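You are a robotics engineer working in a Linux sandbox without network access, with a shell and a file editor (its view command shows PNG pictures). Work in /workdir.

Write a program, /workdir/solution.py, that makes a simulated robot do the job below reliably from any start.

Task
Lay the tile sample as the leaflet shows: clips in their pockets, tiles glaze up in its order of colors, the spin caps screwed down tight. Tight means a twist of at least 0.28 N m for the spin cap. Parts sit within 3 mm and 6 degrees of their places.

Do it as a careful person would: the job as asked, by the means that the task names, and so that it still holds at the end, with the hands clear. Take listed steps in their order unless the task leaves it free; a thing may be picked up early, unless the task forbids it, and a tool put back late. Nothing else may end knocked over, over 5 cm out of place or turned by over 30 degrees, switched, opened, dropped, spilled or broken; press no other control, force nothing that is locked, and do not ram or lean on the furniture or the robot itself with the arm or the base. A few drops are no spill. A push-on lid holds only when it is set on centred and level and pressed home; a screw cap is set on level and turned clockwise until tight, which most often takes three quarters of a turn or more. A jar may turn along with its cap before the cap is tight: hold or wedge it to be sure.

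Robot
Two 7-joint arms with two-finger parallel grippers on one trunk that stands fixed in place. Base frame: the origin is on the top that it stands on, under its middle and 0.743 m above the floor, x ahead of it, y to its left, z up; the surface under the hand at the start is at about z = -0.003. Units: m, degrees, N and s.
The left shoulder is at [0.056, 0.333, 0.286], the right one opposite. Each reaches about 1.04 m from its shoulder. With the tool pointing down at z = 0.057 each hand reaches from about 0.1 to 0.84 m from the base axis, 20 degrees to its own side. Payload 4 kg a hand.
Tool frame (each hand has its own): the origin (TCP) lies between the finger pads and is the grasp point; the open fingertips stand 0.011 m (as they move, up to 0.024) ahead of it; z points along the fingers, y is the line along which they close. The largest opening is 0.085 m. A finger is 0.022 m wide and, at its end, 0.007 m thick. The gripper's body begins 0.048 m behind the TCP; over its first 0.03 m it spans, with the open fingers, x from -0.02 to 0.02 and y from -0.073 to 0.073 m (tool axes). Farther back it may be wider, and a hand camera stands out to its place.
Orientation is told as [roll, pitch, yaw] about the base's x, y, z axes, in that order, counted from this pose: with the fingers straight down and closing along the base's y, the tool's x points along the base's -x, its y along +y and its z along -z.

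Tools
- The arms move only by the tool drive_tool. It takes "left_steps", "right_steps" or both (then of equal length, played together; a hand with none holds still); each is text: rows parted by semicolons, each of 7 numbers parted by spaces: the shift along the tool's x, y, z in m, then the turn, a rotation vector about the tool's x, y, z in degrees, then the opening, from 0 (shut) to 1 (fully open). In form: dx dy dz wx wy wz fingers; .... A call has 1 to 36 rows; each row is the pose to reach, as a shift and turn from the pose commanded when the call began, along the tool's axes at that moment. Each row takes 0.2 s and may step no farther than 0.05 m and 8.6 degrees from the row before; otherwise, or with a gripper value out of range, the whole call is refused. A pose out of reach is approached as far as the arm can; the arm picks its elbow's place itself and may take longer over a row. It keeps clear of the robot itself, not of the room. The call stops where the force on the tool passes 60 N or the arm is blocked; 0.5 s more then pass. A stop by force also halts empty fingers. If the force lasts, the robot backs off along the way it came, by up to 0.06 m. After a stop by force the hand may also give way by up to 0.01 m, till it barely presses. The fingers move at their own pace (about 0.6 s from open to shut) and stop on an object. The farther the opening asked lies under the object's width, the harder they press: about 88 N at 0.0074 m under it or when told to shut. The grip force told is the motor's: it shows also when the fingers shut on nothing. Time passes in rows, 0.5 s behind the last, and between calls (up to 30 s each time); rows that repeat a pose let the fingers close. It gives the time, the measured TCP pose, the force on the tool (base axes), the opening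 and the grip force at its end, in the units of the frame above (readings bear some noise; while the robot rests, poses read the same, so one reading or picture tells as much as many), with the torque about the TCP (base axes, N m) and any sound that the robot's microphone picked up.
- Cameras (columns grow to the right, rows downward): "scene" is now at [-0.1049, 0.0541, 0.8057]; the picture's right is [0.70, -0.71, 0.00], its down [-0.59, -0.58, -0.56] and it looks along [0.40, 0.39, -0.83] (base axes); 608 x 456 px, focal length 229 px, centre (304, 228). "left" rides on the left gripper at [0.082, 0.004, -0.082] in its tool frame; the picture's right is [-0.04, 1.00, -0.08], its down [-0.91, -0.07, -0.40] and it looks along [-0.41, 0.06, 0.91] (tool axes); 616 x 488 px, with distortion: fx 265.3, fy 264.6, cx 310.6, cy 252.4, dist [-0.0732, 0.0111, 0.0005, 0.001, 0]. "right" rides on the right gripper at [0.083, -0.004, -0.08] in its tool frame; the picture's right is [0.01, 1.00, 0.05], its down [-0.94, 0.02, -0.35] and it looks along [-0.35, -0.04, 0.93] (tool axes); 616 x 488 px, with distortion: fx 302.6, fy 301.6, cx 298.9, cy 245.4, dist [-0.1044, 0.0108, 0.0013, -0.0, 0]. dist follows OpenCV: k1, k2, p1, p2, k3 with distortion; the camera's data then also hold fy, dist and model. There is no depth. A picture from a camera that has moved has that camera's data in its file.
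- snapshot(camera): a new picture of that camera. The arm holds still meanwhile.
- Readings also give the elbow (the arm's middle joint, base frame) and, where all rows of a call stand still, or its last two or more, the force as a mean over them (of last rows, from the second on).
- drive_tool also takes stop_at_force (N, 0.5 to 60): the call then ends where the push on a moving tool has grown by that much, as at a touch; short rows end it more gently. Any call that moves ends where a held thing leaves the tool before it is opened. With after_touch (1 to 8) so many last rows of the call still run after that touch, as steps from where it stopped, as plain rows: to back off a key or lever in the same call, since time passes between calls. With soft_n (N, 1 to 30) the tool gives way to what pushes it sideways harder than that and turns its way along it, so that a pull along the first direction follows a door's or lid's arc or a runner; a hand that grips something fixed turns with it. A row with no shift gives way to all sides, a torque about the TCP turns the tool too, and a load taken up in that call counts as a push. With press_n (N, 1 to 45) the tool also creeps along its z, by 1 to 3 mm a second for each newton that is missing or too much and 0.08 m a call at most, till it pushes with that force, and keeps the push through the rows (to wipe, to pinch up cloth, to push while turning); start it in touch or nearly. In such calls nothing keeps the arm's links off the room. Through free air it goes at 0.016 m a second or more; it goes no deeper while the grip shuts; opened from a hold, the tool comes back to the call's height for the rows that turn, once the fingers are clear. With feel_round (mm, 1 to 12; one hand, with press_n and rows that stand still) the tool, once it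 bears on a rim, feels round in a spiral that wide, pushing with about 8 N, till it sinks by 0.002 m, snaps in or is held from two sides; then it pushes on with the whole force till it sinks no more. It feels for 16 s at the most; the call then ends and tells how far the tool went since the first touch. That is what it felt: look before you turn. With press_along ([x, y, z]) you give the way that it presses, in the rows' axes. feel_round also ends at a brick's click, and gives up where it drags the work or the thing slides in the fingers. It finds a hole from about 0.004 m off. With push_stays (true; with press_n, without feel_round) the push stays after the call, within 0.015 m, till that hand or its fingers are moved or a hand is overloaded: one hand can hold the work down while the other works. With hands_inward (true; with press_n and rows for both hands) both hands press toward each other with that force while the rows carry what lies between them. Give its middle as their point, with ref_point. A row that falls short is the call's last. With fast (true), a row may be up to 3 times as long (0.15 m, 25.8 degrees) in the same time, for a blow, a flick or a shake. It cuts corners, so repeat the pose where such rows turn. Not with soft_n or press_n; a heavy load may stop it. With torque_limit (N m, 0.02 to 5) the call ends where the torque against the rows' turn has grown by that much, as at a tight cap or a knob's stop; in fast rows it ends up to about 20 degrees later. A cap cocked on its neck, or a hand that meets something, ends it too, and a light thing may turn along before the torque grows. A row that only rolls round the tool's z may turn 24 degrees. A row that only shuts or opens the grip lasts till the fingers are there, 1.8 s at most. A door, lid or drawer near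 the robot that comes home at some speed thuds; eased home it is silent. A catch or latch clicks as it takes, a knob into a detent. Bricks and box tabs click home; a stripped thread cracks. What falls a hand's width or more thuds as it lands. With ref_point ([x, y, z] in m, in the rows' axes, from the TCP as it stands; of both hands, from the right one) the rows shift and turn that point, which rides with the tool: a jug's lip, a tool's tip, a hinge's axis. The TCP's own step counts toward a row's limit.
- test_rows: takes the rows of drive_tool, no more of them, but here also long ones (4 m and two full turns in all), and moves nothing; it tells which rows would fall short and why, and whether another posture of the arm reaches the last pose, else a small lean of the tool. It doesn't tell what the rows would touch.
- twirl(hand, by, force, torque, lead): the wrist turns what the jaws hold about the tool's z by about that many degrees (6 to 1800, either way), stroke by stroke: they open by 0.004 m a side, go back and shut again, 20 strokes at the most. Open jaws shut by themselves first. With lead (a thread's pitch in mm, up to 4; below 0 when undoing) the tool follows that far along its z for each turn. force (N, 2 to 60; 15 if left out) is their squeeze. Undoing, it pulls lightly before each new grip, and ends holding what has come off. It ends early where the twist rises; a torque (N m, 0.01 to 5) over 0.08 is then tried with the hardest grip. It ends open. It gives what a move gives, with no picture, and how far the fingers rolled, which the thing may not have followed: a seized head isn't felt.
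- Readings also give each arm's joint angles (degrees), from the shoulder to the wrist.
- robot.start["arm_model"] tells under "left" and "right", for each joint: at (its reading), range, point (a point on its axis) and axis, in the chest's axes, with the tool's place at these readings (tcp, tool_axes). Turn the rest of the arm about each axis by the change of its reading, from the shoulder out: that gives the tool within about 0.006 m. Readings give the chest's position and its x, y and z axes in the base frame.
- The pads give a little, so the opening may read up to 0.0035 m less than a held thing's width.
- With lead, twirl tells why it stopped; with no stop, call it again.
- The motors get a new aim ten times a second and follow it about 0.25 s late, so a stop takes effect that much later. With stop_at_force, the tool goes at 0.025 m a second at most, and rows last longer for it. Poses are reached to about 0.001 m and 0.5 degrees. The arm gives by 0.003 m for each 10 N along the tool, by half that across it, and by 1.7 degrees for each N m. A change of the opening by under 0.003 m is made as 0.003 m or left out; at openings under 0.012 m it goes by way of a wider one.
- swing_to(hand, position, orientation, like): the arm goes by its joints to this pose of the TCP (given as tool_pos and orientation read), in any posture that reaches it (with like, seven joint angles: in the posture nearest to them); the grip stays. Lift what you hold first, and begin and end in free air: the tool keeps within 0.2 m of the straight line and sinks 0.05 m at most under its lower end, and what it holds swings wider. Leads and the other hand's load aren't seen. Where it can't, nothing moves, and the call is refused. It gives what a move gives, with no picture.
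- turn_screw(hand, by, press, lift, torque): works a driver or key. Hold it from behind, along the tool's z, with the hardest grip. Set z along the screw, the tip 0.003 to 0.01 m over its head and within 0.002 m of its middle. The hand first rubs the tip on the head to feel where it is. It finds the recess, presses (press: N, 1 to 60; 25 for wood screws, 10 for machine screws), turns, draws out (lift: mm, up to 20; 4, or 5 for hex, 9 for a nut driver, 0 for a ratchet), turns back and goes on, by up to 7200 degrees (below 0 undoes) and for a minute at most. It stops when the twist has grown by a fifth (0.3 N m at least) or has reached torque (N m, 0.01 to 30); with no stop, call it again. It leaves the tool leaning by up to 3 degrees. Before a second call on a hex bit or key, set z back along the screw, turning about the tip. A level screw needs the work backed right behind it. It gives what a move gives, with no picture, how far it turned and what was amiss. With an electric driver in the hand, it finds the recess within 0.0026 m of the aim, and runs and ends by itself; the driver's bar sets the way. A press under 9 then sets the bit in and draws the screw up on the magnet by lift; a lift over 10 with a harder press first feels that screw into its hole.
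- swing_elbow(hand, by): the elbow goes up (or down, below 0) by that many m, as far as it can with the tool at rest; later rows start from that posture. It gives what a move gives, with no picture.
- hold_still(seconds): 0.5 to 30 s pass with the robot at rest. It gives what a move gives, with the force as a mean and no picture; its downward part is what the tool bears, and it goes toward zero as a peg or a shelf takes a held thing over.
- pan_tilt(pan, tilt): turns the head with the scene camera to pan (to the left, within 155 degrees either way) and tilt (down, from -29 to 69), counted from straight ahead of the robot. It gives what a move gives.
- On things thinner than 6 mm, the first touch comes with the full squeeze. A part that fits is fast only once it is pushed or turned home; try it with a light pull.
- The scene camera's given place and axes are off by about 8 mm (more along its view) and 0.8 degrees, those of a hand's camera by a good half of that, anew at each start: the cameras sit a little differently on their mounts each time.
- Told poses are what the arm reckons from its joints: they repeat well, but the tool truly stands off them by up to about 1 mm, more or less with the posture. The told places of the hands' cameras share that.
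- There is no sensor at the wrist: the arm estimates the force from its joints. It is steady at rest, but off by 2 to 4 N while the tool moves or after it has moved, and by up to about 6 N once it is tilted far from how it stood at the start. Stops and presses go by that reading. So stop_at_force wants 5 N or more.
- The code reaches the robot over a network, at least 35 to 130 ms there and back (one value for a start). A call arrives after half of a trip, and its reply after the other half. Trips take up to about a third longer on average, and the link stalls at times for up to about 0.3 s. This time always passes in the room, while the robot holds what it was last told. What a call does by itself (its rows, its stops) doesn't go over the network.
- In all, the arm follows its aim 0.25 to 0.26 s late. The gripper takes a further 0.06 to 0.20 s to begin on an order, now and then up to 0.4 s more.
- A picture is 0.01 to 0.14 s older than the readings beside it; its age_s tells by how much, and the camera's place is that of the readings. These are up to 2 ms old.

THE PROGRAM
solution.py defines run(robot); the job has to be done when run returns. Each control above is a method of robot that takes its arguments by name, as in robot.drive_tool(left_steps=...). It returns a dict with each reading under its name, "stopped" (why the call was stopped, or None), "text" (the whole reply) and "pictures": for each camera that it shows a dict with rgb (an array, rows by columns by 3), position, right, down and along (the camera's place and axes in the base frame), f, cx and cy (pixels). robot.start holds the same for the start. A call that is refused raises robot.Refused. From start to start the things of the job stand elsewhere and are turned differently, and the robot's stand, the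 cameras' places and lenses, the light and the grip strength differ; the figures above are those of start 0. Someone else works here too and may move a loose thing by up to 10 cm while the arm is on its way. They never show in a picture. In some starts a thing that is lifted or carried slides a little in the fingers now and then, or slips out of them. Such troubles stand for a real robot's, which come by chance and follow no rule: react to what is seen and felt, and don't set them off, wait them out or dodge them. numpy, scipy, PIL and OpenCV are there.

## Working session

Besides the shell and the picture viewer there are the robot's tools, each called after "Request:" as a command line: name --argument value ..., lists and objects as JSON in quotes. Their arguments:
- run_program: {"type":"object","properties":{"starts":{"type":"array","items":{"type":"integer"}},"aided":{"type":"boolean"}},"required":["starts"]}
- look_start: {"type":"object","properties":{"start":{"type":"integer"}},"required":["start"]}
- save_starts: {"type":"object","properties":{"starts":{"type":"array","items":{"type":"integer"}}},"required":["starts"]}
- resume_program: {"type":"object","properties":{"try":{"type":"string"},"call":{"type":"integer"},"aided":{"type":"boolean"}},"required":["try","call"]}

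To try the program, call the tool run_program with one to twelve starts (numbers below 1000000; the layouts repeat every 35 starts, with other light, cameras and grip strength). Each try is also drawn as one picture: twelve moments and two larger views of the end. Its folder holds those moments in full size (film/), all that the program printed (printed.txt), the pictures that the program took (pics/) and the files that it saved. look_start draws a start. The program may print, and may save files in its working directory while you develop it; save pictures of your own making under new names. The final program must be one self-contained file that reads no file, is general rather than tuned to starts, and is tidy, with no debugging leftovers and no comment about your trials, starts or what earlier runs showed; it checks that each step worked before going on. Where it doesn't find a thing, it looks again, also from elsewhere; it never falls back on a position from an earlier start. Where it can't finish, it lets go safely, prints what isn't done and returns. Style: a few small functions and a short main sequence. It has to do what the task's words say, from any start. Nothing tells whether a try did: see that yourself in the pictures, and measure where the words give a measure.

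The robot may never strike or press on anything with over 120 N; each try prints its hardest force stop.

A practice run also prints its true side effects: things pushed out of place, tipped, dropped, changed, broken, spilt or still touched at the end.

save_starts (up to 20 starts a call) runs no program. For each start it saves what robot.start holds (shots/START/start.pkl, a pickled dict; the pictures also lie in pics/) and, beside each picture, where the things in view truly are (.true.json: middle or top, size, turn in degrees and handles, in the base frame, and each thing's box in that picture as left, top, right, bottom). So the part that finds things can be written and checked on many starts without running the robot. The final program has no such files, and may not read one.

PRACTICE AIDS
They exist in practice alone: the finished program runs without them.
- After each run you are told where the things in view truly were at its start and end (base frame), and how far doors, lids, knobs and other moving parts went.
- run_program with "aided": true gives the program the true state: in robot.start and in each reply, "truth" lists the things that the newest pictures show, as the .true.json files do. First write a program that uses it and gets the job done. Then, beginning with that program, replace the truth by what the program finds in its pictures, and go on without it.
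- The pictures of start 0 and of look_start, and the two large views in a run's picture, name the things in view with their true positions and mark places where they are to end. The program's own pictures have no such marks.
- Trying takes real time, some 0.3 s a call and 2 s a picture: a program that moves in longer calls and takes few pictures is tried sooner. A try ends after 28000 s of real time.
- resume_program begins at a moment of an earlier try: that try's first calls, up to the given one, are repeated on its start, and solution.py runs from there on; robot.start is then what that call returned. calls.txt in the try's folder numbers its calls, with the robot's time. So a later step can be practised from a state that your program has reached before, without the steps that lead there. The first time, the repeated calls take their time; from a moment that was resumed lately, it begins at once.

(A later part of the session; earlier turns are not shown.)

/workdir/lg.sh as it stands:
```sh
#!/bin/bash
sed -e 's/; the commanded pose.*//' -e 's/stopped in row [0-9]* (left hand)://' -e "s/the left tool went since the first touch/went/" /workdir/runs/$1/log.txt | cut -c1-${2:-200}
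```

Request:
run_program --starts '[0,3,37,9,16,30,33,19,6,32]' --aided true

```text
start 0: the program ran to its end; ended at 4698 s after 3955 calls; force stops 0; side effects: none; picture: runs/031_start0/film.png
truly, at the start (base frame, m): green sample tile middle [0.208, 0.692, 0.002], turned -88.0 degrees; white sample tile middle [-0.005, 0.583, 0.002], turned -177.0 degrees; orange sample tile middle [0.372, 0.689, 0.002], turned -95.0 degrees; blue sample tile middle [0.295, 0.692, 0.002], turned -98.0 degrees; leveling clip middle [0.386, 0.299, 0.022], turned -160.0 degrees; leveling clip middle [-0.007, 0.4, 0.022], turned 52.0 degrees; leveling clip middle [0.199, 0.234, 0.022], turned 102.0 degrees; spin cap middle [0.191, 0.097, 0.011], turned -142.0 degrees; spin cap middle [0.263, 0.219, 0.011], turned -19.0 degrees; spin cap middle [0.329, 0.234, 0.011], turned 97.0 degrees; gooseneck spout middle [0.412, 0.052, 0.104], turned -175.0 degrees; soap pump middle [0.313, 0.011, 0.042], turned -155.0 degrees; blue valve cartridge middle [0.252, -0.016, 0.036], turned -85.0 degrees; red valve cartridge middle [0.193, -0.021, 0.036], turned -85.0 degrees; bonnet nut middle [0.228, -0.095, 0.005], turned -92.0 degrees; faucet leaflet middle [0.598, -0.262, 0.137], turned -85.0 degrees
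truly, at the end (base frame, m): green sample tile middle [0.355, 0.45, 0.018], turned -85.0 degrees; white sample tile middle [0.297, 0.445, 0.018], turned 96.0 degrees; orange sample tile middle [0.24, 0.44, 0.018], turned -86.0 degrees; blue sample tile middle [0.182, 0.435, 0.018], turned -84.0 degrees; leveling clip middle [0.323, 0.49, 0.035], turned -86.0 degrees; leveling clip middle [0.207, 0.48, 0.035], turned -88.0 degrees; leveling clip middle [0.272, 0.399, 0.035], turned 93.0 degrees; spin cap middle [0.207, 0.48, 0.037], turned 169.0 degrees; spin cap middle [0.272, 0.399, 0.037], turned -163.0 degrees; spin cap middle [0.323, 0.49, 0.037], turned -13.0 degrees; tile leaflet middle [0.536, 0.465, 0.137], turned -85.0 degrees; spout ring middle [0.254, -0.558, 0.007], turned -85.0 degrees; trim bell middle [0.343, -0.55, 0.014], turned -85.0 degrees
Looking again, as a cap does not get tight.
Looking again, as a cap does not get tight.
The tile sample is laid and the caps are tight.

start 3: the program ran to its end; ended at 3368 s after 2574 calls; force stops 0; side effects: none; picture: runs/031_start3/film.png
truly, at the start (base frame, m): green sample tile middle [0.309, 0.639, 0.001], turned -101.0 degrees; white sample tile middle [0.417, 0.589, 0.001], turned -76.0 degrees; orange sample tile middle [0.145, 0.566, 0.001], turned 0.0 degrees; blue sample tile middle [0.05, 0.452, 0.001], turned 9.0 degrees; leveling clip middle [0.116, 0.263, 0.02], turned -164.0 degrees; leveling clip middle [0.189, 0.213, 0.02], turned 90.0 degrees; leveling clip middle [0.182, 0.305, 0.02], turned -155.0 degrees; spin cap middle [0.307, 0.151, 0.01], turned 142.0 degrees; spin cap middle [0.317, 0.211, 0.01], turned 120.0 degrees; spin cap middle [0.463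, 0.143, 0.01], turned 59.0 degrees; gooseneck spout middle [0.473, -0.004, 0.103], turned -175.0 degrees; soap pump middle [0.374, -0.045, 0.041], turned -155.0 degrees; blue valve cartridge middle [0.314, -0.072, 0.035], turned -85.0 degrees; red valve cartridge middle [0.254, -0.078, 0.035], turned -85.0 degrees; bonnet nut middle [0.226, -0.188, 0.004], turned -59.0 degrees
truly, at the end (base frame, m): green sample tile middle [0.412, 0.394, 0.016], turned -85.0 degrees; white sample tile middle [0.356, 0.388, 0.016], turned 96.0 degrees; orange sample tile middle [0.3, 0.384, 0.016], turned 95.0 degrees; blue sample tile middle [0.244, 0.378, 0.016], turned -84.0 degrees; leveling clip middle [0.268, 0.422, 0.033], turned -88.0 degrees; leveling clip middle [0.332, 0.344, 0.033], turned 93.0 degrees; leveling clip middle [0.38, 0.433, 0.033], turned -87.0 degrees; spin cap middle [0.332, 0.344, 0.035], turned 87.0 degrees; spin cap middle [0.38, 0.433, 0.035], turned 65.0 degrees; spin cap middle [0.268, 0.422, 0.035], turned 29.0 degrees; tile leaflet middle [0.601, 0.393, 0.135], turned -85.0 degrees; spout ring middle [0.318, -0.614, 0.006], turned -85.0 degrees; trim bell middle [0.408, -0.606, 0.013], turned -85.0 degrees
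Looking again, as stopped in row 7 (left hand): the held thing left the tool; the commanded pose is now the measured one.
Looking again, as stopped in row 6 (left hand): the held thing left the tool; the commanded pose is now the measured one.
Looking again, as the blue tile is not where it was.
Looking again, as stopped in row 8 (left hand): the held thing left the tool; the commanded pose is now the measured one.
The tile sample is laid and the caps are tight.

start 37: the program ran to its end; ended at 1905 s after 1448 calls; force stops 0; side effects: none; picture: runs/031_start37/film.png
truly, at the start (base frame, m): green sample tile middle [0.534, 0.27, 0.001], turned -160.0 degrees; white sample tile middle [0.149, 0.264, 0.001], turned 74.0 degrees; orange sample tile middle [0.279, 0.287, 0.001], turned 65.0 degrees; blue sample tile middle [0.4, 0.2, 0.001], turned -104.0 degrees; leveling clip middle [0.203, 0.0, 0.017], turned 119.0 degrees; leveling clip middle [0.181, -0.11, 0.017], turned 23.0 degrees; leveling clip middle [0.454, -0.232, 0.017], turned 105.0 degrees; spin cap middle [0.337, -0.137, 0.008], turned 58.0 degrees; spin cap middle [0.137, -0.042, 0.008], turned -13.0 degrees; spin cap middle [0.298, -0.277, 0.008], turned 63.0 degrees; tile leaflet middle [0.63, -0.017, 0.125], turned -95.0 degrees; gooseneck spout middle [0.436, -0.402, 0.103], turned 175.0 degrees; soap pump middle [0.33, -0.425, 0.041], turned -165.0 degrees; blue valve cartridge middle [0.266, -0.44, 0.035], turned -95.0 degrees; red valve cartridge middle [0.207, -0.435, 0.035], turned -95.0 degrees
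truly, at the end (base frame, m): green sample tile middle [0.438, 0.001, 0.014], turned 85.0 degrees; white sample tile middle [0.388, 0.006, 0.014], turned 85.0 degrees; orange sample tile middle [0.338, 0.01, 0.014], turned -96.0 degrees; blue sample tile middle [0.288, 0.014, 0.014], turned -94.0 degrees; leveling clip middle [0.416, 0.04, 0.029], turned 82.0 degrees; leveling clip middle [0.36, -0.029, 0.029], turned 82.0 degrees; leveling clip middle [0.316, 0.05, 0.029], turned 82.0 degrees; spin cap middle [0.416, 0.04, 0.031], turned -5.0 degrees; spin cap middle [0.36, -0.029, 0.031], turned -133.0 degrees; spin cap middle [0.316, 0.05, 0.031], turned -18.0 degrees; tile leaflet middle [0.63, -0.017, 0.125], turned -95.0 degrees; bonnet nut middle [0.198, -0.582, 0.004], turned -98.0 degrees; gooseneck spout middle [0.436, -0.402, 0.103], turned 175.0 degrees; soap pump middle [0.33, -0.425, 0.041], turned -165.0 degrees; red valve cartridge middle [0.207, -0.435, 0.035], turned -95.0 degrees; blue valve cartridge middle [0.266, -0.44, 0.035], turned -95.0 degrees
Looking again, as stopped in row 6 (left hand): the held thing left the tool; the commanded pose is now the measured one.
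Looking again, as the clip does not sink into its pocket.
The tile sample is laid and the caps are tight.

start 9: the program ran to its end; ended at 5264 s after 4542 calls; force stops 0; side effects: none; picture: runs/031_start9/film.png
truly, at the start (base frame, m): green sample tile middle [0.276, 0.598, 0.005], turned -82.0 degrees; white sample tile middle [0.069, 0.55, 0.005], turned -138.0 degrees; orange sample tile middle [0.349, 0.597, 0.005], turned 94.0 degrees; blue sample tile middle [0.436, 0.618, 0.005], turned 93.0 degrees; leveling clip middle [0.274, 0.143, 0.023], turned 19.0 degrees; leveling clip middle [0.183, 0.476, 0.023], turned -56.0 degrees; leveling clip middle [0.218, 0.228, 0.023], turned 161.0 degrees; spin cap middle [0.047, 0.234, 0.013], turned 109.0 degrees; spin cap middle [0.412, 0.166, 0.013], turned -21.0 degrees; spin cap middle [0.182, 0.113, 0.013], turned -44.0 degrees; gooseneck spout middle [0.436, -0.042, 0.107], turned -179.0 degrees; soap pump middle [0.334, -0.076, 0.044], turned -159.0 degrees; blue valve cartridge middle [0.272, -0.098, 0.038], turned -89.0 degrees; red valve cartridge middle [0.212, -0.099, 0.038], turned -89.0 degrees; bonnet nut middle [0.262, -0.233, 0.007], turned -49.0 degrees; tile leaflet middle [0.59, 0.36, 0.138], turned -89.0 degrees
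truly, at the end (base frame, m): green sample tile middle [0.404, 0.358, 0.019], turned -89.0 degrees; white sample tile middle [0.35, 0.358, 0.019], turned -88.0 degrees; orange sample tile middle [0.295, 0.357, 0.019], turned 91.0 degrees; blue sample tile middle [0.24, 0.356, 0.019], turned 91.0 degrees; leveling clip middle [0.376, 0.399, 0.035], turned 89.0 degrees; leveling clip middle [0.266, 0.397, 0.035], turned -91.0 degrees; leveling clip middle [0.323, 0.316, 0.035], turned 90.0 degrees; spin cap middle [0.266, 0.397, 0.038], turned -131.0 degrees; spin cap middle [0.376, 0.399, 0.038], turned 20.0 degrees; spin cap middle [0.323, 0.316, 0.038], turned 9.0 degrees; tile leaflet middle [0.59, 0.36, 0.138], turned -89.0 degrees; spout ring middle [0.233, -0.639, 0.009], turned -89.0 degrees; trim bell middle [0.323, -0.638, 0.016], turned -89.0 degrees; trim bell middle [0.413, -0.637, 0.016], turned -89.0 degrees
Looking again, as the clip is not where it was.
Looking again, as a cap does not get tight.
Looking again, as a cap does not get tight.
Looking again, as a cap does not get tight.
Not in place: cap

start 16: the program ran to its end; ended at 647 s after 449 calls; force stops 0; side effects: none; picture: runs/031_start16/film.png
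truly, at the start (base frame, m): green sample tile middle [0.5, 0.583, -0.001], turned -93.0 degrees; white sample tile middle [0.351, 0.562, -0.001], turned -101.0 degrees; orange sample tile middle [0.16, 0.588, -0.001], turned 75.0 degrees; blue sample tile middle [0.43, 0.584, -0.001], turned -91.0 degrees; leveling clip middle [0.206, 0.354, 0.017], turned 163.0 degrees; leveling clip middle [0.143, 0.297, 0.017], turned 139.0 degrees; leveling clip middle [0.193, 0.146, 0.017], turned -76.0 degrees; spin cap middle [0.457, 0.068, 0.007], turned -26.0 degrees; spin cap middle [0.385, 0.203, 0.007], turned -77.0 degrees; spin cap middle [0.162, 0.237, 0.007], turned -134.0 degrees; gooseneck spout middle [0.438, -0.062, 0.102], turned 175.0 degrees; soap pump middle [0.333, -0.086, 0.039], turned -165.0 degrees; blue valve cartridge middle [0.269, -0.102, 0.033], turned -95.0 degrees; tile leaflet middle [0.63, 0.324, 0.131], turned -95.0 degrees; red valve cartridge middle [0.209, -0.097, 0.033], turned -95.0 degrees; bonnet nut middle [0.233, -0.201, 0.002], turned -112.0 degrees
truly, at the end (base frame, m): green sample tile middle [0.5, 0.583, -0.001], turned -93.0 degrees; white sample tile middle [0.351, 0.562, -0.001], turned -101.0 degrees; orange sample tile middle [0.16, 0.588, -0.001], turned 75.0 degrees; blue sample tile middle [0.43, 0.584, -0.001], turned -91.0 degrees; leveling clip middle [0.359, 0.307, 0.029], turned -95.0 degrees; leveling clip middle [0.275, 0.316, 0.031], turned -83.0 degrees; leveling clip middle [0.418, 0.381, 0.029], turned 85.0 degrees; spin cap middle [0.457, 0.068, 0.007], turned -26.0 degrees; spin cap middle [0.385, 0.203, 0.007], turned -77.0 degrees; spin cap middle [0.162, 0.237, 0.007], turned -134.0 degrees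; tile leaflet middle [0.63, 0.324, 0.131], turned -95.0 degrees; trim bell middle [0.268, -0.644, 0.01], turned -95.0 degrees; spout ring middle [0.179, -0.636, 0.005], turned -95.0 degrees; trim bell middle [0.358, -0.651, 0.01], turned -95.0 degrees
Looking again, as stopped in row 23 (left hand): the held thing left the tool; the commanded pose is now the measured one.
Looking again, as there is no way to fetch the part.
Looking again, as there is no way to fetch the part.
Looking again, as there is no way to fetch the part.
Not in place: clip, green tile, white tile, orange tile, blue tile, cap, cap, cap

start 30: the program ran to its end; ended at 4051 s after 3239 calls; force stops 0; side effects: none; picture: runs/031_start30/film.png
truly, at the start (base frame, m): green sample tile middle [0.558, 0.688, 0.002], turned 162.0 degrees; white sample tile middle [0.26, 0.614, 0.002], turned -139.0 degrees; orange sample tile middle [0.059, 0.629, 0.002], turned -151.0 degrees; blue sample tile middle [0.409, 0.643, 0.002], turned -85.0 degrees; leveling clip middle [0.076, 0.185, 0.019], turned -102.0 degrees; leveling clip middle [0.119, 0.425, 0.019], turned 96.0 degrees; leveling clip middle [0.196, 0.3, 0.019], turned 144.0 degrees; spin cap middle [0.372, 0.229, 0.009], turned -16.0 degrees; spin cap middle [0.289, 0.3, 0.009], turned -58.0 degrees; spin cap middle [0.365, 0.092, 0.009], turned -107.0 degrees; gooseneck spout middle [0.425, 0.003, 0.104], turned 177.0 degrees; soap pump middle [0.32, -0.024, 0.042], turned -163.0 degrees; blue valve cartridge middle [0.257, -0.042, 0.036], turned -93.0 degrees; red valve cartridge middle [0.197, -0.039, 0.036], turned -93.0 degrees; bonnet nut middle [0.187, -0.137, 0.005], turned -94.0 degrees; faucet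 leaflet middle [0.566, -0.334, 0.121], turned -93.0 degrees
truly, at the end (base frame, m): green sample tile middle [0.413, 0.406, 0.015], turned -93.0 degrees; white sample tile middle [0.362, 0.408, 0.015], turned -92.0 degrees; orange sample tile middle [0.311, 0.411, 0.015], turned -94.0 degrees; blue sample tile middle [0.26, 0.414, 0.015], turned -93.0 degrees; leveling clip middle [0.287, 0.45, 0.03], turned -96.0 degrees; leveling clip middle [0.334, 0.372, 0.03], turned 86.0 degrees; leveling clip middle [0.389, 0.445, 0.03], turned -95.0 degrees; spin cap middle [0.389, 0.445, 0.033], turned 125.0 degrees; spin cap middle [0.334, 0.372, 0.033], turned 151.0 degrees; spin cap middle [0.287, 0.45, 0.033], turned -48.0 degrees; tile leaflet middle [0.583, 0.399, 0.121], turned -94.0 degrees; trim bell middle [0.274, -0.584, 0.013], turned -93.0 degrees; spout ring middle [0.184, -0.579, 0.007], turned -93.0 degrees; trim bell middle [0.364, -0.588, 0.013], turned -93.0 degrees
Looking again, as stopped in row 7 (left hand): the held thing left the tool; the commanded pose is now the measured one.
Looking again, as a cap does not get tight.
The tile sample is laid and the caps are tight.

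start 33: the program ran to its end; ended at 1801 s after 1292 calls; force stops 0; side effects: none; picture: runs/031_start33/film.png
truly, at the start (base frame, m): green sample tile middle [0.362, 0.617, 0.004], turned -82.0 degrees; white sample tile middle [0.285, 0.549, 0.004], turned 98.0 degrees; orange sample tile middle [0.134, 0.569, 0.004], turned -80.0 degrees; blue sample tile middle [0.449, 0.584, 0.004], turned 89.0 degrees; leveling clip middle [0.209, 0.219, 0.022], turned -121.0 degrees; leveling clip middle [0.311, 0.143, 0.022], turned 120.0 degrees; leveling clip middle [0.284, 0.237, 0.022], turned 19.0 degrees; spin cap middle [0.36, 0.252, 0.012], turned -22.0 degrees; spin cap middle [0.105, 0.242, 0.012], turned 44.0 degrees; spin cap middle [0.283, 0.039, 0.012], turned -45.0 degrees; gooseneck spout middle [0.454, -0.032, 0.106], turned -178.0 degrees; soap pump middle [0.353, -0.069, 0.043], turned -158.0 degrees; tile leaflet middle [0.595, 0.367, 0.131], turned -88.0 degrees; blue valve cartridge middle [0.291, -0.092, 0.037], turned -88.0 degrees; red valve cartridge middle [0.231, -0.094, 0.037], turned -88.0 degrees; bonnet nut middle [0.186, -0.195, 0.006], turned -135.0 degrees
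truly, at the end (base frame, m): green sample tile middle [0.412, 0.368, 0.018], turned -88.0 degrees; white sample tile middle [0.357, 0.365, 0.018], turned 93.0 degrees; orange sample tile middle [0.303, 0.363, 0.018], turned -89.0 degrees; blue sample tile middle [0.248, 0.362, 0.018], turned 93.0 degrees; leveling clip middle [0.274, 0.403, 0.034], turned -91.0 degrees; leveling clip middle [0.331, 0.324, 0.034], turned -91.0 degrees; leveling clip middle [0.383, 0.407, 0.034], turned 89.0 degrees; spin cap middle [0.331, 0.324, 0.037], turned -31.0 degrees; spin cap middle [0.274, 0.403, 0.037], turned 37.0 degrees; spin cap middle [0.383, 0.407, 0.037], turned -84.0 degrees; tile leaflet middle [0.595, 0.367, 0.131], turned -88.0 degrees; spout ring middle [0.266, -0.633, 0.008], turned -88.0 degrees; trim bell middle [0.356, -0.63, 0.015], turned -88.0 degrees
Looking again, as stopped in row 6 (left hand): the held thing left the tool; the commanded pose is now the measured one.
The tile sample is laid and the caps are tight.

start 19: the program ran to its end; ended at 1671 s after 1228 calls; force stops 0; side effects: none; picture: runs/031_start19/film.png
truly, at the start (base frame, m): green sample tile middle [0.424, 0.39, 0.0], turned -74.0 degrees; white sample tile middle [0.332, 0.332, 0.0], turned -88.0 degrees; orange sample tile middle [0.244, 0.362, 0.0], turned 97.0 degrees; blue sample tile middle [0.1, 0.187, 0.0], turned -111.0 degrees; leveling clip middle [0.199, -0.012, 0.017], turned 115.0 degrees; leveling clip middle [0.091, -0.05, 0.017], turned -79.0 degrees; leveling clip middle [0.405, -0.155, 0.017], turned 147.0 degrees; spin cap middle [0.287, -0.102, 0.007], turned 18.0 degrees; spin cap middle [0.105, -0.148, 0.007],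 turned 165.0 degrees; spin cap middle [0.21, -0.076, 0.007], turned 110.0 degrees; tile leaflet middle [0.601, 0.071, 0.127], turned -84.0 degrees; gooseneck spout middle [0.466, -0.275, 0.103], turned -175.0 degrees; soap pump middle [0.366, -0.315, 0.04], turned -155.0 degrees; blue valve cartridge middle [0.306, -0.342, 0.034], turned -85.0 degrees; red valve cartridge middle [0.246, -0.346, 0.034], turned -85.0 degrees
truly, at the end (base frame, m): green sample tile middle [0.4, 0.122, 0.013], turned -85.0 degrees; white sample tile middle [0.349, 0.118, 0.013], turned -85.0 degrees; orange sample tile middle [0.3, 0.115, 0.013], turned -86.0 degrees; blue sample tile middle [0.25, 0.111, 0.013], turned -85.0 degrees; leveling clip middle [0.371, 0.157, 0.028], turned 92.0 degrees; leveling clip middle [0.328, 0.079, 0.028], turned -88.0 degrees; leveling clip middle [0.272, 0.149, 0.028], turned 92.0 degrees; spin cap middle [0.328, 0.079, 0.03], turned -53.0 degrees; spin cap middle [0.371, 0.157, 0.03], turned 122.0 degrees; spin cap middle [0.272, 0.149, 0.03], turned 47.0 degrees; tile leaflet middle [0.601, 0.071, 0.127], turned -84.0 degrees; bonnet nut middle [0.318, -0.443, 0.003], turned -77.0 degrees
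Looking again, as the clip is not where it was.
The tile sample is laid and the caps are tight.

start 6: the program ran to its end; ended at 2680 s after 2042 calls; force stops 0; side effects: none; picture: runs/031_start6/film.png
truly, at the start (base frame, m): green sample tile middle [0.103, 0.061, 0.004], turned 71.0 degrees; white sample tile middle [0.372, 0.157, 0.004], turned -99.0 degrees; orange sample tile middle [0.262, 0.192, 0.004], turned 178.0 degrees; blue sample tile middle [0.466, 0.234, 0.004], turned 76.0 degrees; leveling clip middle [0.258, -0.142, 0.021], turned 129.0 degrees; leveling clip middle [0.354, -0.174, 0.021], turned 42.0 degrees; leveling clip middle [0.291, -0.207, 0.021], turned 136.0 degrees; spin cap middle [0.04, -0.192, 0.011], turned -113.0 degrees; spin cap middle [0.188, -0.161, 0.011], turned 97.0 degrees; spin cap middle [0.401, -0.241, 0.011], turned 51.0 degrees; tile leaflet middle [0.584, -0.027, 0.133], turned -95.0 degrees; gooseneck spout middle [0.394, -0.414, 0.107], turned 175.0 degrees; soap pump middle [0.289, -0.439, 0.044], turned -165.0 degrees; blue valve cartridge middle [0.225, -0.455, 0.038], turned -95.0 degrees
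truly, at the end (base frame, m): green sample tile middle [0.392, -0.011, 0.018], turned 86.0 degrees; white sample tile middle [0.342, -0.008, 0.018], turned -93.0 degrees; orange sample tile middle [0.292, -0.004, 0.018], turned 85.0 degrees; blue sample tile middle [0.241, 0.0, 0.018], turned -95.0 degrees; leveling clip middle [0.37, 0.028, 0.032], turned 82.0 degrees; leveling clip middle [0.269, 0.036, 0.032], turned 82.0 degrees; leveling clip middle [0.314, -0.043, 0.032], turned 83.0 degrees; spin cap middle [0.314, -0.043, 0.035], turned -43.0 degrees; spin cap middle [0.37, 0.028, 0.035], turned -151.0 degrees; spin cap middle [0.269, 0.036, 0.035], turned 152.0 degrees; tile leaflet middle [0.584, -0.027, 0.133], turned -95.0 degrees; gooseneck spout middle [0.394, -0.414, 0.107], turned 175.0 degrees; soap pump middle [0.289, -0.439, 0.044], turned -165.0 degrees; bonnet nut middle [0.136, -0.576, 0.007], turned -52.0 degrees; blue valve cartridge middle [0.225, -0.455, 0.038], turned -95.0 degrees; red valve cartridge middle [0.166, -0.45, 0.038], turned -95.0 degrees
Looking again, as there is no clear way for the hand.
Not in place: green tile

start 32: the program ran to its end; ended at 2243 s after 1976 calls; force stops 0; side effects: none; picture: runs/031_start32/film.png
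truly, at the start (base frame, m): green sample tile middle [0.26, 0.582, 0.002], turned 111.0 degrees; white sample tile middle [0.441, 0.568, 0.002], turned 92.0 degrees; orange sample tile middle [0.539, 0.549, 0.002], turned -94.0 degrees; blue sample tile middle [0.353, 0.532, 0.002], turned -101.0 degrees; leveling clip middle [0.435, 0.078, 0.019], turned 178.0 degrees; leveling clip middle [0.177, 0.259, 0.019], turned -24.0 degrees; leveling clip middle [0.204, 0.195, 0.019], turned 29.0 degrees; spin cap middle [0.385, -0.045, 0.01], turned 128.0 degrees; spin cap middle [0.44, 0.186, 0.01], turned 142.0 degrees; spin cap middle [0.236, -0.001, 0.01], turned -170.0 degrees; gooseneck spout middle [0.461, -0.093, 0.105], turned 175.0 degrees; soap pump middle [0.355, -0.116, 0.042], turned -165.0 degrees; blue valve cartridge middle [0.291, -0.131, 0.036], turned -95.0 degrees; red valve cartridge middle [0.232, -0.125, 0.036], turned -95.0 degrees; tile leaflet middle [0.629, 0.195, 0.125], turned -98.0 degrees
truly, at the end (base frame, m): green sample tile middle [0.464, 0.309, 0.016], turned 85.0 degrees; white sample tile middle [0.414, 0.314, 0.016], turned -94.0 degrees; orange sample tile middle [0.364, 0.319, 0.016], turned -97.0 degrees; blue sample tile middle [0.315, 0.323, 0.016], turned 85.0 degrees; leveling clip middle [0.443, 0.349, 0.03], turned -98.0 degrees; leveling clip middle [0.343, 0.358, 0.03], turned 84.0 degrees; leveling clip middle [0.386, 0.279, 0.03], turned -98.0 degrees; spin cap middle [0.385, -0.045, 0.01], turned 128.0 degrees; spin cap middle [0.386, 0.279, 0.032], turned -148.0 degrees; spin cap middle [0.443, 0.349, 0.032], turned -44.0 degrees; tile leaflet middle [0.629, 0.195, 0.125], turned -98.0 degrees; spout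 ring middle [0.195, -0.664, 0.008], turned -95.0 degrees; trim bell middle [0.285, -0.673, 0.015], turned -95.0 degrees; trim bell middle [0.374, -0.682, 0.015], turned -95.0 degrees
Looking again, as the clip is not where it was.
Looking again, as the blue tile is not in the fingers.
Looking again, as stopped in row 7 (left hand): the held thing left the tool; the commanded pose is now the measured one.
Looking again, as the blue tile is not where it was.
Looking again, as there is no way to fetch the part.
Looking again, as there is no way to fetch the part.
Looking again, as there is no way to fetch the part.
Not in place: cap
```

```bash
cd /workdir; for s in 0 3 37 9 30 33 19 6 32; do echo "== $s"; ./lg.sh 031_start$s 190 | awk '/PLAN reach/{printf "\n  R: "; n=0} /^  turn/{n++; if(n<26) printf "%s:%s ", $2,$4} /stopped/{printf "S "} /RECHECK/{printf "RECHECK"} /TROUBLE a cap/{printf "T(%d)", n}' | sed 's/:0\./:/g'; echo; done
```

```text
== 0

  R: 15:56 
  R: 90:15 15:16 S S S S S S S S S S S S S S S S S S S S S S S S S S S S S S S S S S S S S S S S S S S 15:15 S 2:37 S 5:14 S S S S S S S S S S S S S S S S S S S S S S S S S S S S S S S S S S S S S S S S S S S S S S S S S S S S S S S S S S S S S S S S S S S S S S S S S S S S S S S S S S S S S S S S S S S S S S S S S S S S S S S S S S S S S S S S S S S S S S S S S S S S S S S S S S S S S S S S S S S S S S S S S S S S S S S S S S S S S S S S S S S S S S S S S S S S S S S S S S S S S S S S S S S S S S S S S S S S S S S S S S S S S S S S S S T(5)
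  R: S S S S S S S S S S S S S S S S S S S S S S S S S S S S S S S S S S S S S S S S S S S S S S S S S S S S S S S S S S S S S S S S S S S S S S S S S S S S S S S S S S S S S S S S S S S S S S S S S S S S S S S S S S S S S S S S S S S S S S S S S S S S S S S S S S S S S S S S S S S S S S S S S S S S S S S S S S S S S S S S S S S S S S S S S S S S S S S S S S S S S S S S S S S S S S S S S S S S S S S S S S S S S S S S S S S S S S S S S S S S S S S S S S S S S S S S S S S S S S S S S S S S S S 15:19 S S S S S S S 4:29 S S S S S S S S S S S S S S S S S S S S S S S S S S S S S S S S S S S S S S S S S S S S S S S S S 15:21 S S S S S S S 6:18 S S S S S S S 4:21 S S S S S S S S S S S S S S S S S S S S S S S S S S S S S S S 15:12 S S S S S S S S S S S S S S S S S S T(6)
  R: S S S S S S S S S S S S S S S S S S S S S S S S S S S S S S S S S S 15:22 S S S S S S S S S S S S S S S S S S S S S S S S S S S S S S S S S S S S S S S S S S S S S S S S S S S S S S S S S S S S S S S S S S S S S S S S S S S S S S S S S S S S S S S S S S S S S S S S 15:16 S S S S 3:16 S S S S S S 3:53 
  R: S S S S S S S S S S S S S S S S S S S S S S S 15:13 S S 14:14 S S 14:23 S 5:16 S 12:12 S S S 15:16 S 12:33 S 5:29 S 5:18 S 11:18 2:61 
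== 3

  R: 15:35 5:24 S S S S S S S S S S S S S S S S S S S S S S S S S S 15:16 S 12:18 S 3:28 S 6:14 S S 15:14 S S 15:17 S 12:26 S 7:18 S S S S S S 15:25 S 7:35 S 5:31 S 3:37 5:7 
  R: S S S S S S S S S S S S S 15:13 S S 2:68 
  R: S S S S S S S S S S S S S S S S S S S S S S S S S S S S S S S S S S S S S S S S S S S S S S 15:16 S S S S S S S S S S S S S S S S S S S S S S S S S S S S S S S S S S S S S S S S S S S S S S S S S S S S S S S S S S S S S S S S S 15:26 S S S S S S S S S S S S S S S S S S S S 15:15 S S S S S S S 2:14 S S S S S S S S S S S S S S S S 15:14 S S 15:24 S S 9:37 S S S S S S S S S S S 15:13 S S S 2:15 S S S 15:13 S S S 15:12 S S S S S S S S S S S S S S S S S S S S S S S S S S S S S S S S S S 15:22 S S S S S S S S S S S S S S 15:13 S S 2:79 
== 37

  R: 15:35 15:4 
  R: 15:32 5:24 8:19 6:27 6:16 12:27 7:52 
  R: 15:31 5:22 15:44 
== 9

  R: 90:14 15:14 15:53 
  R: 15:17 12:47 
  R: 90:13 90:12 S S S S S S S S S S S S S S S S S S S S S S S S S S S S S S S S S S S S S S S S S S S S S S S S S S S S S S S S S S S S S S S S S S S S S S S S S S S S S S S S S S S S S S S S S S S S S S S S S S S S S S S S S S S S S S S S S S S S S S S S S S S S S S S S S S S S S S S S S S S S S S S S S S S S S S S S S S S S S S S S S S S S S S S S S S S S S S S S S S S S S S S S S S S S S S S S S S S S S S S S S S S S S S S S S S S S S S S S S S S S S S S S S S S S S S S S S S S S S S S S S S S S S S S S S S S S S S S S S S S S S S S S S S T(2)
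  R: S S S S S S S S S S S S S S S S S S S S S S S S S S S S S S S S S S S S S S S S S S S S S S S S S S S S S S S S S S S S S S S S S S S S S S S S S S S S S S S S S S S S S S S S S S S S S S S S S S S S S S S S S S S S S S S S S S S S S S S S S S S S S S S S S S S S S S S S S S S S S S S S 15:16 S S S S S S S S S S S S S S S S S S S S S S S S S S S S S S S S S S S S S S S S S S S S S S S S S S S S S S S S S S S S S S S S S S S S S S S S S S S S S S S S S S S S S 15:17 S S S S S S S S S S S S S S S S S S S S S S S S S S S S S S S S S S S S S S S S S S S S S S S S S S S S S S S S S S S S S S S S S S S S S S S S S S S S S S S S S S S S S S S S S S S S S S S S S S S S S S S S S S S S S S S S S S S S S S S S S S S S S S 15:15 S S S S S S S S T(3)
  R: S S S S S S S S S S S S S S S S S S S S S S S S S S S S S S S S S S S S S S S S S S S S S S S S S S S S S S S S S S S S S S S S S S S S S S S S S S S S S S S S S S S S S S S S S S S S S S S S S S S S S S S S S S S S S S S S S S S S S S S S S S S S S S S S S S S S S S S S S S S S S S S S S S S S S S S S S S S 15:13 S 2:27 S S S S S S S S S S S S S S S S S S S S S S S S S S S S S S S S S S S S S S S S S S S S S S 15:22 S S S S S S S S S S S S S S S S S S S S S S S S S S S S S S S S S S S S S S S S S S S S S S S S S S S S S S S S S S S S S S S S S S S S S S S S S S S S S S S S S S S S S S S S S S S S S S S S S S S S S S S S S S S S S S S S S S S S S S S S S S S S S S S S S S S S S S S S S S S S S S S S S S S S S S S S S S S S S S S S T(3)
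== 30

  R: 15:19 10:39 5:63 
  R: 90:23 15:12 15:52 
  R: 90:14 15:13 15:21 S S S S S S S S S S S S S S S S S S S S S S S S S S S S S S S S S S S S S S S S S S S S S S S S S S S S S S S S S S S S S S S S S S S S S S S S S S S S S S S S S S S S S S S S S S S S S S S S S S S S S S S S S S S S S S S S S S S S S S S S S S S S S S S S S S S S S S S S S S S S S S S S S S S S S S S S S S S S S S S S S S S S S S S S S S S S S S S S S S S S S S S S S S S S S S S S S S S S S S S S S S S S S S S S S S S S S S S S S S S S S S S S S S S S S S S S S S S S S S S S S S S S S S S S S S S S S S S S S S S S S S S S S S S S S S S S S S T(3)
  R: S S S S S S S S S S S S S S S S S S S S S S S S S S S S S S S S S S S S S S S S S S S S S S S S S S S S S S S S S S S S S S S S S S S S S S S S S S S S S S S S S S S S S S S S S S S S 15:13 S S S S 2:38 S S S S S S S S S S S S S S S S S S S S S S S S S S S S S S S S S S S S S S S S S S S S S S S S S S S S S S S S S S S S S S S S S S S S S S S S S S S S S S S S S S S S S S S S S S S S S S S S S S S S S S S S S S S S S S S S S S S S S S S S S S S S S S S S S S S S S S S S S S S S S S S S S S S S S S S S S S S S S S S S S S S S S S S S S S S S S S S S 15:15 S S S S S S S S S S S S S S S S S S 15:14 S S S S S S 2:49 
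== 33

  R: 15:21 S 15:28 S S S S S S S 15:36 5:18 S S 15:51 
  R: 15:3 5:34 5:62 
  R: S 15:32 5:43 
== 19

  R: 14:44 
  R: 90:16 15:38 5:41 
  R: 90:13 15:16 S 3:46 
== 6

  R: 90:13 90:13 15:15 S S S S S S S S S S S S S S S S S S S S S S S S S S S S S S S S S S S S S S S S S S S 15:14 S S 2:46 
  R: 90:13 15:46 
  R: 15:51 RECHECK
  R: S S S S S S S S S S S S S S S S S 15:17 S S 15:19 S S S S S S S S S S S S S S S S S S S 15:13 S S S S S S S S S S S S S S S S S S S S S S S S S S S S S S S S S S S S S S S S S S S S S S S S 15:54 
  R: 5:32 5:54 
  R: 5:52 RECHECK
  R: S S S S 15:23 S S 2:38 S 5:16 S 15:4 
  R: 5:61 
  R: 5:52 RECHECK
  R: S S S S S 15:61 
  R: 5:61 
  R: 5:55 
== 32

  R: S S S S S 15:37 5:55 
  R: 90:12 90:12 15:29 6:24 S S 15:33 5:44 
```

```bash
cd /workdir && ./lg.sh 031_start3 190 | grep -E '^  turn|stopped|PLAN reach|AFTER cap' | uniq -c | head -50;  ./lg.sh 031_start37 190 | grep -E '^  turn|stopped|PLAN reach|AFTER cap' | uniq -c | head -40; grep -o 'real [0-9]*' runs/031_start9/log.txt | tail -1; sed -n '1500,1520p' runs/031_start9/calls.txt
```

```text
      1 PLAN reach cap final 0 0.1 w 0.0284 pitch 0 [17.7 335.7 55.4 -42.6 0.0 0.0] 1619.3 real 1617
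      1   AFTER cap 0.92 [-0.3 -0.3 13.3 0.0 0.4 0.0]
      1   AFTER cap 0.96 [-0.1 -0.1 7.2 0.0 0.5 0.0]
      1   AFTER cap 0.91 [0.1 -0.4 1.6 0.0 0.3 0.0]
      1   turn 15 1.6 0.35 (0.01, 0.0288) [2.0, 2.4, -0.3] [0.4 0.2 0.7 0.2 -0.0 -59.4]
      1   turn 5 1.6 0.24 (0.14, 0.0288) [-0.7, -2.9, 6.1] [0.5 0.1 0.7 0.3 -0.1 -64.0]
     26    stopped
      1   turn 15 0.0 0.16 (0.12, 0.0281) [0.9, 0.5, 0.9] [1.5 -0.2 -0.2 -0.0 -0.2 -7.4]
      1    stopped
      1   turn 12 0.0 0.18 (0.15, 0.0284) [1.0, -0.1, 0.5] [1.8 -0.5 -0.1 -0.0 -0.3 -8.1]
      1    stopped
      1   turn 3 0.0 0.28 (0.21, 0.0284) [2.0, -0.8, 1.2] [1.9 -0.5 0.0 -0.0 -0.4 -8.4]
      1    stopped
      1   turn 6 0.0 0.14 (0.21, 0.0284) [0.9, 0.0, 1.7] [0.4 -0.3 0.1 -0.0 -0.2 -3.5]
      2    stopped
      1   turn 15 0.0 0.14 (-0.02, 0.0281) [0.7, 0.5, 0.7] [0.9 -0.1 -0.0 -0.0 -0.3 -5.5]
      2    stopped
      1   turn 15 0.0 0.17 (0.24, 0.0281) [0.4, 0.9, 0.5] [1.3 -0.3 0.1 -0.0 -0.4 -7.4]
      1    stopped
      1   turn 12 0.0 0.26 (0.2, 0.0284) [0.2, 0.6, 1.2] [1.4 -0.2 0.1 -0.0 -0.4 -7.9]
      1    stopped
      1   turn 7 0.0 0.18 (0.14, 0.0284) [0.4, -0.2, 2.4] [1.6 -0.4 0.1 -0.2 -0.5 -9.1]
      1    stopped
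      1   AFTER cap 0.94 [0.1 -0.2 1.0 -0.0 0.3 -0.0]
      5    stopped
      1   turn 15 1.0 0.25 (-0.08, 0.0284) [0.2, 1.5, 0.9] [1.1 -0.2 1.0 -0.0 -0.2 -8.2]
      1    stopped
      1   turn 7 1.0 0.35 (0.12, 0.0284) [-0.9, 0.2, 2.4] [1.3 -0.3 1.0 -0.0 -0.3 -8.8]
      1    stopped
      1   turn 5 1.0 0.31 (-0.12, 0.0284) [0.4, -0.6, 0.8] [1.3 -0.3 1.0 -0.0 -0.3 -9.6]
      1    stopped
      1   turn 3 1.0 0.37 (0.14, 0.0284) [-1.0, 0.1, 1.0] [1.4 -0.4 1.0 -0.1 -0.4 -10.5]
      1   turn 5 0.1 0.7 (-0.1, 0.0284) [0.2, 0.2, 0.5] [-0.0 -0.3 0.1 -0.0 0.1 -4.2]
      1   AFTER cap 0.95 [0.1 -0.2 0.9 -0.0 0.2 -0.0]
      1 PLAN reach cap final 0 0.1 w 0.0284 pitch 5 [-0.8 292.9 56.3 -39.0 3.2 3.9] 1987.1 real 2011
      1   AFTER cap 0.93 [0.0 0.1 13.4 0.4 0.4 0.0]
      1   AFTER cap 0.91 [0.1 0.1 7.4 0.3 0.4 0.0]
      1   AFTER cap 0.9 [0.4 -0.2 1.6 0.1 0.3 -0.0]
     13    stopped
      1   turn 15 0.0 0.13 (-0.11, 0.0281) [0.9, 1.8, 1.5] [-0.5 -0.0 -0.0 -0.2 0.4 -2.4]
      2    stopped
      1   turn 2 0.0 0.68 (0.22, 0.0281) [1.0, 1.5, 0.6] [-0.3 0.1 -0.0 -0.2 0.6 -3.8]
      1   AFTER cap 0.96 [0.2 -0.0 1.0 0.1 0.4 0.0]
      1 PLAN reach cap final 0 0.6 w 0.0284 pitch 15 [11.4 289.2 57.5 -36.2 8.9 12.1] 2243.4 real 2284
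      1   AFTER cap 0.74 [0.3 -0.1 13.5 0.1 0.2 0.0]
      1   AFTER cap 0.67 [-0.1 0.2 7.0 0.3 0.4 -0.0]
      1   AFTER cap 0.71 [0.4 -0.1 1.2 0.1 0.3 -0.0]
     33    stopped
      1   AFTER cap 0.7 [0.2 0.0 0.9 0.1 0.1 -0.0]
     13    stopped
      1 PLAN reach cap final 0 0.1 w 0.0254 pitch 0 [-39.1 458.9 52.1 -41.2 0.0 -0.0] 1081.5 real 1238
      1   AFTER cap 0.96 [0.1 -0.1 15.7 0.1 0.1 -0.0]
      1   AFTER cap 0.96 [0.0 0.1 10.3 0.1 0.3 0.0]
      1   AFTER cap 0.96 [0.1 0.2 4.8 0.2 0.2 -0.0]
      1   turn 15 1.5 0.35 (0.12, 0.0256) [-1.7, -0.3, 4.6] [-0.1 -0.7 0.6 -0.2 -0.4 -88.1]
      1   turn 15 0.6 0.4 (0.08, 0.0256) [-0.2, 0.8, 0.4] [0.2 0.0 0.6 -0.3 -0.0 -19.1]
      1   AFTER cap 0.96 [0.1 0.1 0.9 0.0 0.1 -0.0]
      1 PLAN reach cap final 0 0.1 w 0.0254 pitch 0 [-50.2 467.6 52.1 -45.1 0.0 -0.0] 1331.1 real 1482
      1   AFTER cap 0.65 [-0.1 0.0 15.5 0.3 0.1 -0.0]
      1   AFTER cap 0.65 [-0.1 -0.0 10.2 0.3 0.1 0.0]
      1   AFTER cap 0.66 [-0.1 -0.2 4.9 0.3 0.0 0.0]
      1   turn 15 1.5 0.32 (0.1, 0.0256) [-1.4, 0.1, 1.0] [-0.2 -0.1 0.7 0.1 -0.0 -59.2]
      1   turn 5 1.5 0.24 (0.04, 0.0256) [-1.8, 0.2, 0.4] [-0.2 -0.2 0.6 0.0 -0.1 -64.1]
      1   turn 8 1.5 0.19 (0.06, 0.026) [-1.9, -0.4, 0.8] [-0.2 -0.1 0.4 0.0 -0.1 -72.6]
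      1   turn 6 1.5 0.27 (0.1, 0.0256) [-0.7, 0.3, 4.6] [-0.3 -0.1 0.5 0.2 -0.1 -89.2]
      1   turn 6 0.7 0.16 (0.03, 0.026) [-1.3, 0.9, 0.6] [0.4 0.1 0.5 0.1 -0.2 -5.8]
      1   turn 12 0.7 0.27 (0.1, 0.026) [0.2, 0.3, 0.0] [0.3 -0.0 0.6 0.0 0.2 -17.6]
      1   turn 7 0.7 0.52 (0.11, 0.0248) [-0.2, -1.2, -0.1] [0.4 -0.2 0.5 0.0 0.1 -24.0]
      1   AFTER cap 0.56 [-0.1 -0.1 0.7 0.1 -0.1 -0.0]
      1 PLAN reach cap final 0 0.1 w 0.0254 pitch 0 [-47.5 379.8 52.1 -47.7 0.0 -0.0] 1583.8 real 1737
      1   AFTER cap 0.88 [0.1 -0.1 16.1 0.3 -0.0 0.0]
      1   AFTER cap 0.79 [0.0 0.0 10.7 0.5 0.0 0.0]
      1   AFTER cap 0.78 [0.1 0.2 5.2 0.5 0.0 0.0]
      1   turn 15 1.9 0.31 (0.12, 0.026) [-0.4, 0.6, 2.9] [-0.1 -0.2 1.2 -0.4 -0.4 -59.6]
      1   turn 5 1.9 0.22 (0.26, 0.026) [-0.5, -0.5, 2.8] [0.1 -0.2 1.1 -0.1 -0.1 -64.6]
      1   turn 15 1.9 0.44 (-0.03, 0.0256) [-1.0, -0.4, 3.6] [-0.2 0.3 0.5 -0.2 -0.5 -88.2]
      1   AFTER cap 0.75 [0.0 -0.0 1.2 0.2 0.2 0.0]
real 5462
1500 1965.8 s drive_tool
1501 1966.7 s drive_tool
1502 1967.9 s drive_tool
1503 1969.0 s drive_tool
1504 1970.0 s drive_tool
1505 1971.0 s drive_tool
1506 1972.1 s drive_tool
1507 1973.2 s drive_tool
1508 1974.1 s drive_tool
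1509 1975.3 s drive_tool
1510 1976.4 s drive_tool
1511 1977.4 s drive_tool
1512 1978.5 s drive_tool
1513 1979.5 s drive_tool
1514 1980.5 s drive_tool
1515 1981.7 s drive_tool
1516 1982.6 s drive_tool
1517 1983.6 s drive_tool
1518 1984.5 s drive_tool
1519 1985.7 s drive_tool
1520 1986.8 s drive_tool
```

```bash
cd /workdir && ./lg.sh 031_start16 190 | tail -22; echo; ./lg.sh 031_start6 150 | grep -E -A3 'AFTER green' | grep -v '^--' | head -30; echo;  ./lg.sh 031_start32 190 | grep -E -B4 -A3 'TROUBLE' | head -70
```

```text
  held 0.97 [2.5 0.1 0.1 -0.0 -3.1 0.0] 2.5 0.0028 
  held 0.87 [2.3 0.1 -1.3 -0.1 -2.9 0.0] 2.8 0.0028 
  press {} [4.4 3.6 1.9 -0.2 0.0 0.0] [-1.5, -0.9, 9.9]
  press {} [-0.2 0.3 -0.5 -0.1 0.0 -0.0] [0.7, -2.2, 8.1]
  AFTER clip 0.85 [-0.8 0.1 -0.6 -0.1 -0.3 0.2]
PLAN fetch clip final 2.2 5.3 w 0.0024 pitch 35 [-34.5 271.8 37.8 -5.9 3.6 34.8] [42.2 363.6 57.9 42.9 -23.9 25.6] 333.9 real 454
  seen clip 0.92 [0.3 -0.1 0.0 -0.0 -0.0 -0.4]
  seen clip 0.91 [0.1 0.1 -0.0 -0.0 0.0 0.1]
  gripped 0.0028 0.0024 [0.3 0.2 0.3 0.0 -0.2 0.2] [0.2, -1.7, 1.7]
  held 0.92 [3.3 0.1 -1.6 -0.0 -3.4 0.0] 3.8 0.0028 SLID
   !  the held thing left the tool
TROUBLE  the held thing left the tool
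let go 0.0 65.5 [-0.9, -1.0, 0.4] [293.1 341.4 105.9] 356.9
parts or 1.00 wh 1.00 bl 1.00 gr 1.00 ca 0.94 ca 0.92 ca 0.91
TROUBLE there is no way to fetch the part 453.4
let go 0.0848 0.0 [1.0, -0.7, 1.4] [462.1 337.8 339.2] 453.4
parts or 1.00 wh 1.00 bl 1.00 gr 0.99 ca 0.94 ca 0.92 ca 0.89
TROUBLE there is no way to fetch the part 553.6
let go 0.0848 0.0 [0.6, 0.1, 1.4] [491.6 336.1 339.3] 553.6
parts wh 1.00 bl 1.00 or 1.00 gr 0.99 ca 0.96 ca 0.91 ca 0.85
TROUBLE there is no way to fetch the part 642.9
let go 0.0848 0.1 [1.4, -0.4, 0.2] [432.4 340.2 339.1] 642.9

  AFTER green tile 0.98 [-0.8 -0.5 -0.9 0.4 -0.7 0.7]
  probe -0.2 [-0.0 -0.0 -0.0]
  probe -0.2 [0.0 -0.0 -0.0]
PLAN fetch white tile final 0.1 0.2 w 0.047 pitch 0 [-29.1 356.0 25.3 -69.7 -0.0 -0.0] [-50.2 439.5 47.1 -44.4 -0.0 0.0] 612.6 real 757
  AFTER green tile 0.89 [0.5 -2.0 2.1 4.6 -1.7 -0.4]
  probe -0.1 [-0.0 -0.0 -0.0]
  probe -0.2 [-80.0 -0.0 0.0]
  RUBBED [-3.1 0.1 -0.0] [4.2, -1.6, 6.7]
  AFTER green tile 0.98 [0.9 -2.2 2.7 4.9 -2.2 -0.5]
  probe -0.2 [20.0 -0.0 -0.0]
  probe -0.0 [-80.0 -0.0 0.0]
  RUBBED [-3.6 -0.1 -0.0] [1.2, -0.5, 10.6]
  AFTER green tile 0.97 [0.9 -2.4 2.8 4.7 -2.3 -0.5]
  probe -0.2 [20.0 -0.0 -0.0]
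  probe -0.1 [-80.0 -0.0 0.0]
  RUBBED [-3.8 -0.1 -0.0] [3.7, -1.3, 9.5]

  press {} [-0.2 0.8 -0.3 0.3 0.2 0.1] [-1.7, 0.4, 8.4]
  AFTER clip 0.83 [-0.1 -0.5 -0.0 -0.0 0.3 -0.4]
PLAN fetch clip final 1.2 2.8 w 0.0023 pitch 25 [-28.2 272.7 40.6 3.1 -1.4 25.0] [29.0 339.0 60.3 55.5 -20.7 14.1] 340.8 real 495
  seen clip 0.0 [-0.7 -0.0 0.0 0.0 -0.0 0.0]
TROUBLE the clip is not where it was 346.4
let go 0.016 0.2 [0.3, -1.0, -1.2] [208.6 243.9 101.5] 346.4
parts wh 1.00 or 1.00 gr 0.99 bl 0.99 cl 0.82 ca 0.94 ca 0.93 ca 0.91
PLAN fetch clip final 1.9 3.5 w 0.0023 pitch 25 [-45.8 252.3 40.6 19.9 -8.5 23.5] [29.0 339.0 60.3 55.5 -20.7 14.1] 444.2 real 629
--
PLAN fetch blue tile final 0.2 1.9 w 0.0466 pitch 5 [3.7 281.0 54.8 80.7 -2.1 3.8] [-9.9 255.2 46.4 -85.6 5.0 0.4] 1039.3 real 1183
  seen blue tile 0.68 [2.2 -0.7 1.5 -2.7 0.6 0.1]
  seen blue tile 0.7 [1.2 0.6 -1.3 -0.5 -1.1 0.1]
  gripped 0.0368 0.0466 [0.1 -0.2 -0.2 -0.2 0.2 0.1] [-0.1, -0.5, -0.2]
TROUBLE the blue tile is not in the fingers 1057.2
let go 0.0368 0.1 [-0.1, -0.5, -0.2] [319.7 339.0 55.4] 1057.2
parts bl 0.75 [319.2 369.8  13.    2.3  -0.8  86.7] ca 0.94 ca 0.93 ca 0.91
PLAN fetch blue tile final 1.9 3.2 w 0.0466 pitch 5 [19.7 284.9 41.6 67.1 -2.4 2.1] [-16.5 259.3 46.4 -79.0 4.9 0.9] 1151.2 real 1271
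--
  seen blue tile 0.9 [0.1 0.0 0.2 -0.1 0.0 -0.0]
  gripped 0.0464 0.0466 [0.1 -0.3 -0.7 -0.3 0.2 0.3] [-0.1, 0.8, 0.3]
  held 0.99 [-0.9 0.2 1.0 -0.0 -0.5 -0.2] 1.8 0.0464 
   !  the held thing left the tool
TROUBLE  the held thing left the tool
let go 0.0364 0.0 [-0.4, 0.2, 0.0] [312.5 283.2 53.1] 1179.2
parts bl 0.72 [315.6 326.5  13.1   1.6  -0.1  87.9] ca 0.92 ca 0.90 ca 0.90
PLAN fetch blue tile STAGE 0.1 1.5 w 0.0 pitch 5 [-1.2 288.8 47.3 9.2 0.3 5.9] [17.8 307.1 49.2 -9.8 2.2 5.4] 1266.0 real 1397
  seen blue tile 0.96 [-0.3 -0.2 0.4 -0.2 -0.2 0.2]
  seen blue tile 0.99 [-0.3 -0.4 0.3 -0.6 -0.8 -0.2]
PLAN fetch blue tile final 0.2 1.9 w 0.0466 pitch 5 [25.7 295.0 42.4 62.3 -3.0 2.7] [-9.9 255.2 46.4 -85.6 5.0 0.4] 1296.0 real 1424
  seen blue tile 0.56 [3.3 0.4 -2.0 -2.1 -1.8 -1.9]
TROUBLE the blue tile is not where it was 1301.1
let go 0.0528 0.1 [-0.2, -0.3, -0.5] [320.9 441.0 108.7] 1301.1
parts bl 0.84 [319.7 438.    8.8  -6.2   8.7  84.3] ca 0.94 ca 0.93 ca 0.90
PLAN fetch blue tile final 0.5 2.2 w 0.0466 pitch 5 [36.1 340.4 33.8 48.4 -10.2 10.6] [-9.9 255.2 46.4 -85.6 5.0 0.4] 1390.9 real 1505
--
  turn 15 0.0 0.33 (-0.01, 0.0248) [-0.4, -2.6, -0.9] [0.5 -0.5 -1.1 -0.1 -0.0 -57.4]
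  turn 5 0.0 0.44 (-0.07, 0.026) [0.2, -0.3, 0.0] [0.4 -0.6 -1.2 -0.2 -0.1 -62.8]
  AFTER cap 0.47 [0.1 0.2 0.3 -0.1 -0.0 0.0]
  AFTER cap 0.68 [-0.2 0.1 -0.3 0.0 -0.1 0.0]
TROUBLE there is no way to fetch the part 2039.0
let go 0.0388 0.1 [-0.3, 1.0, -0.7] [385.9 279.9 120.2] 2039.0
parts ca 0.92
TROUBLE there is no way to fetch the part 2130.8
let go 0.0852 0.1 [-1.5, 1.8, 0.2] [488.3 308.6 340.9] 2130.8
parts ca 0.94
TROUBLE there is no way to fetch the part 2228.9
let go 0.0852 0.1 [-0.8, 1.6, -0.2] [518.3 305.5 341.2] 2228.9
```

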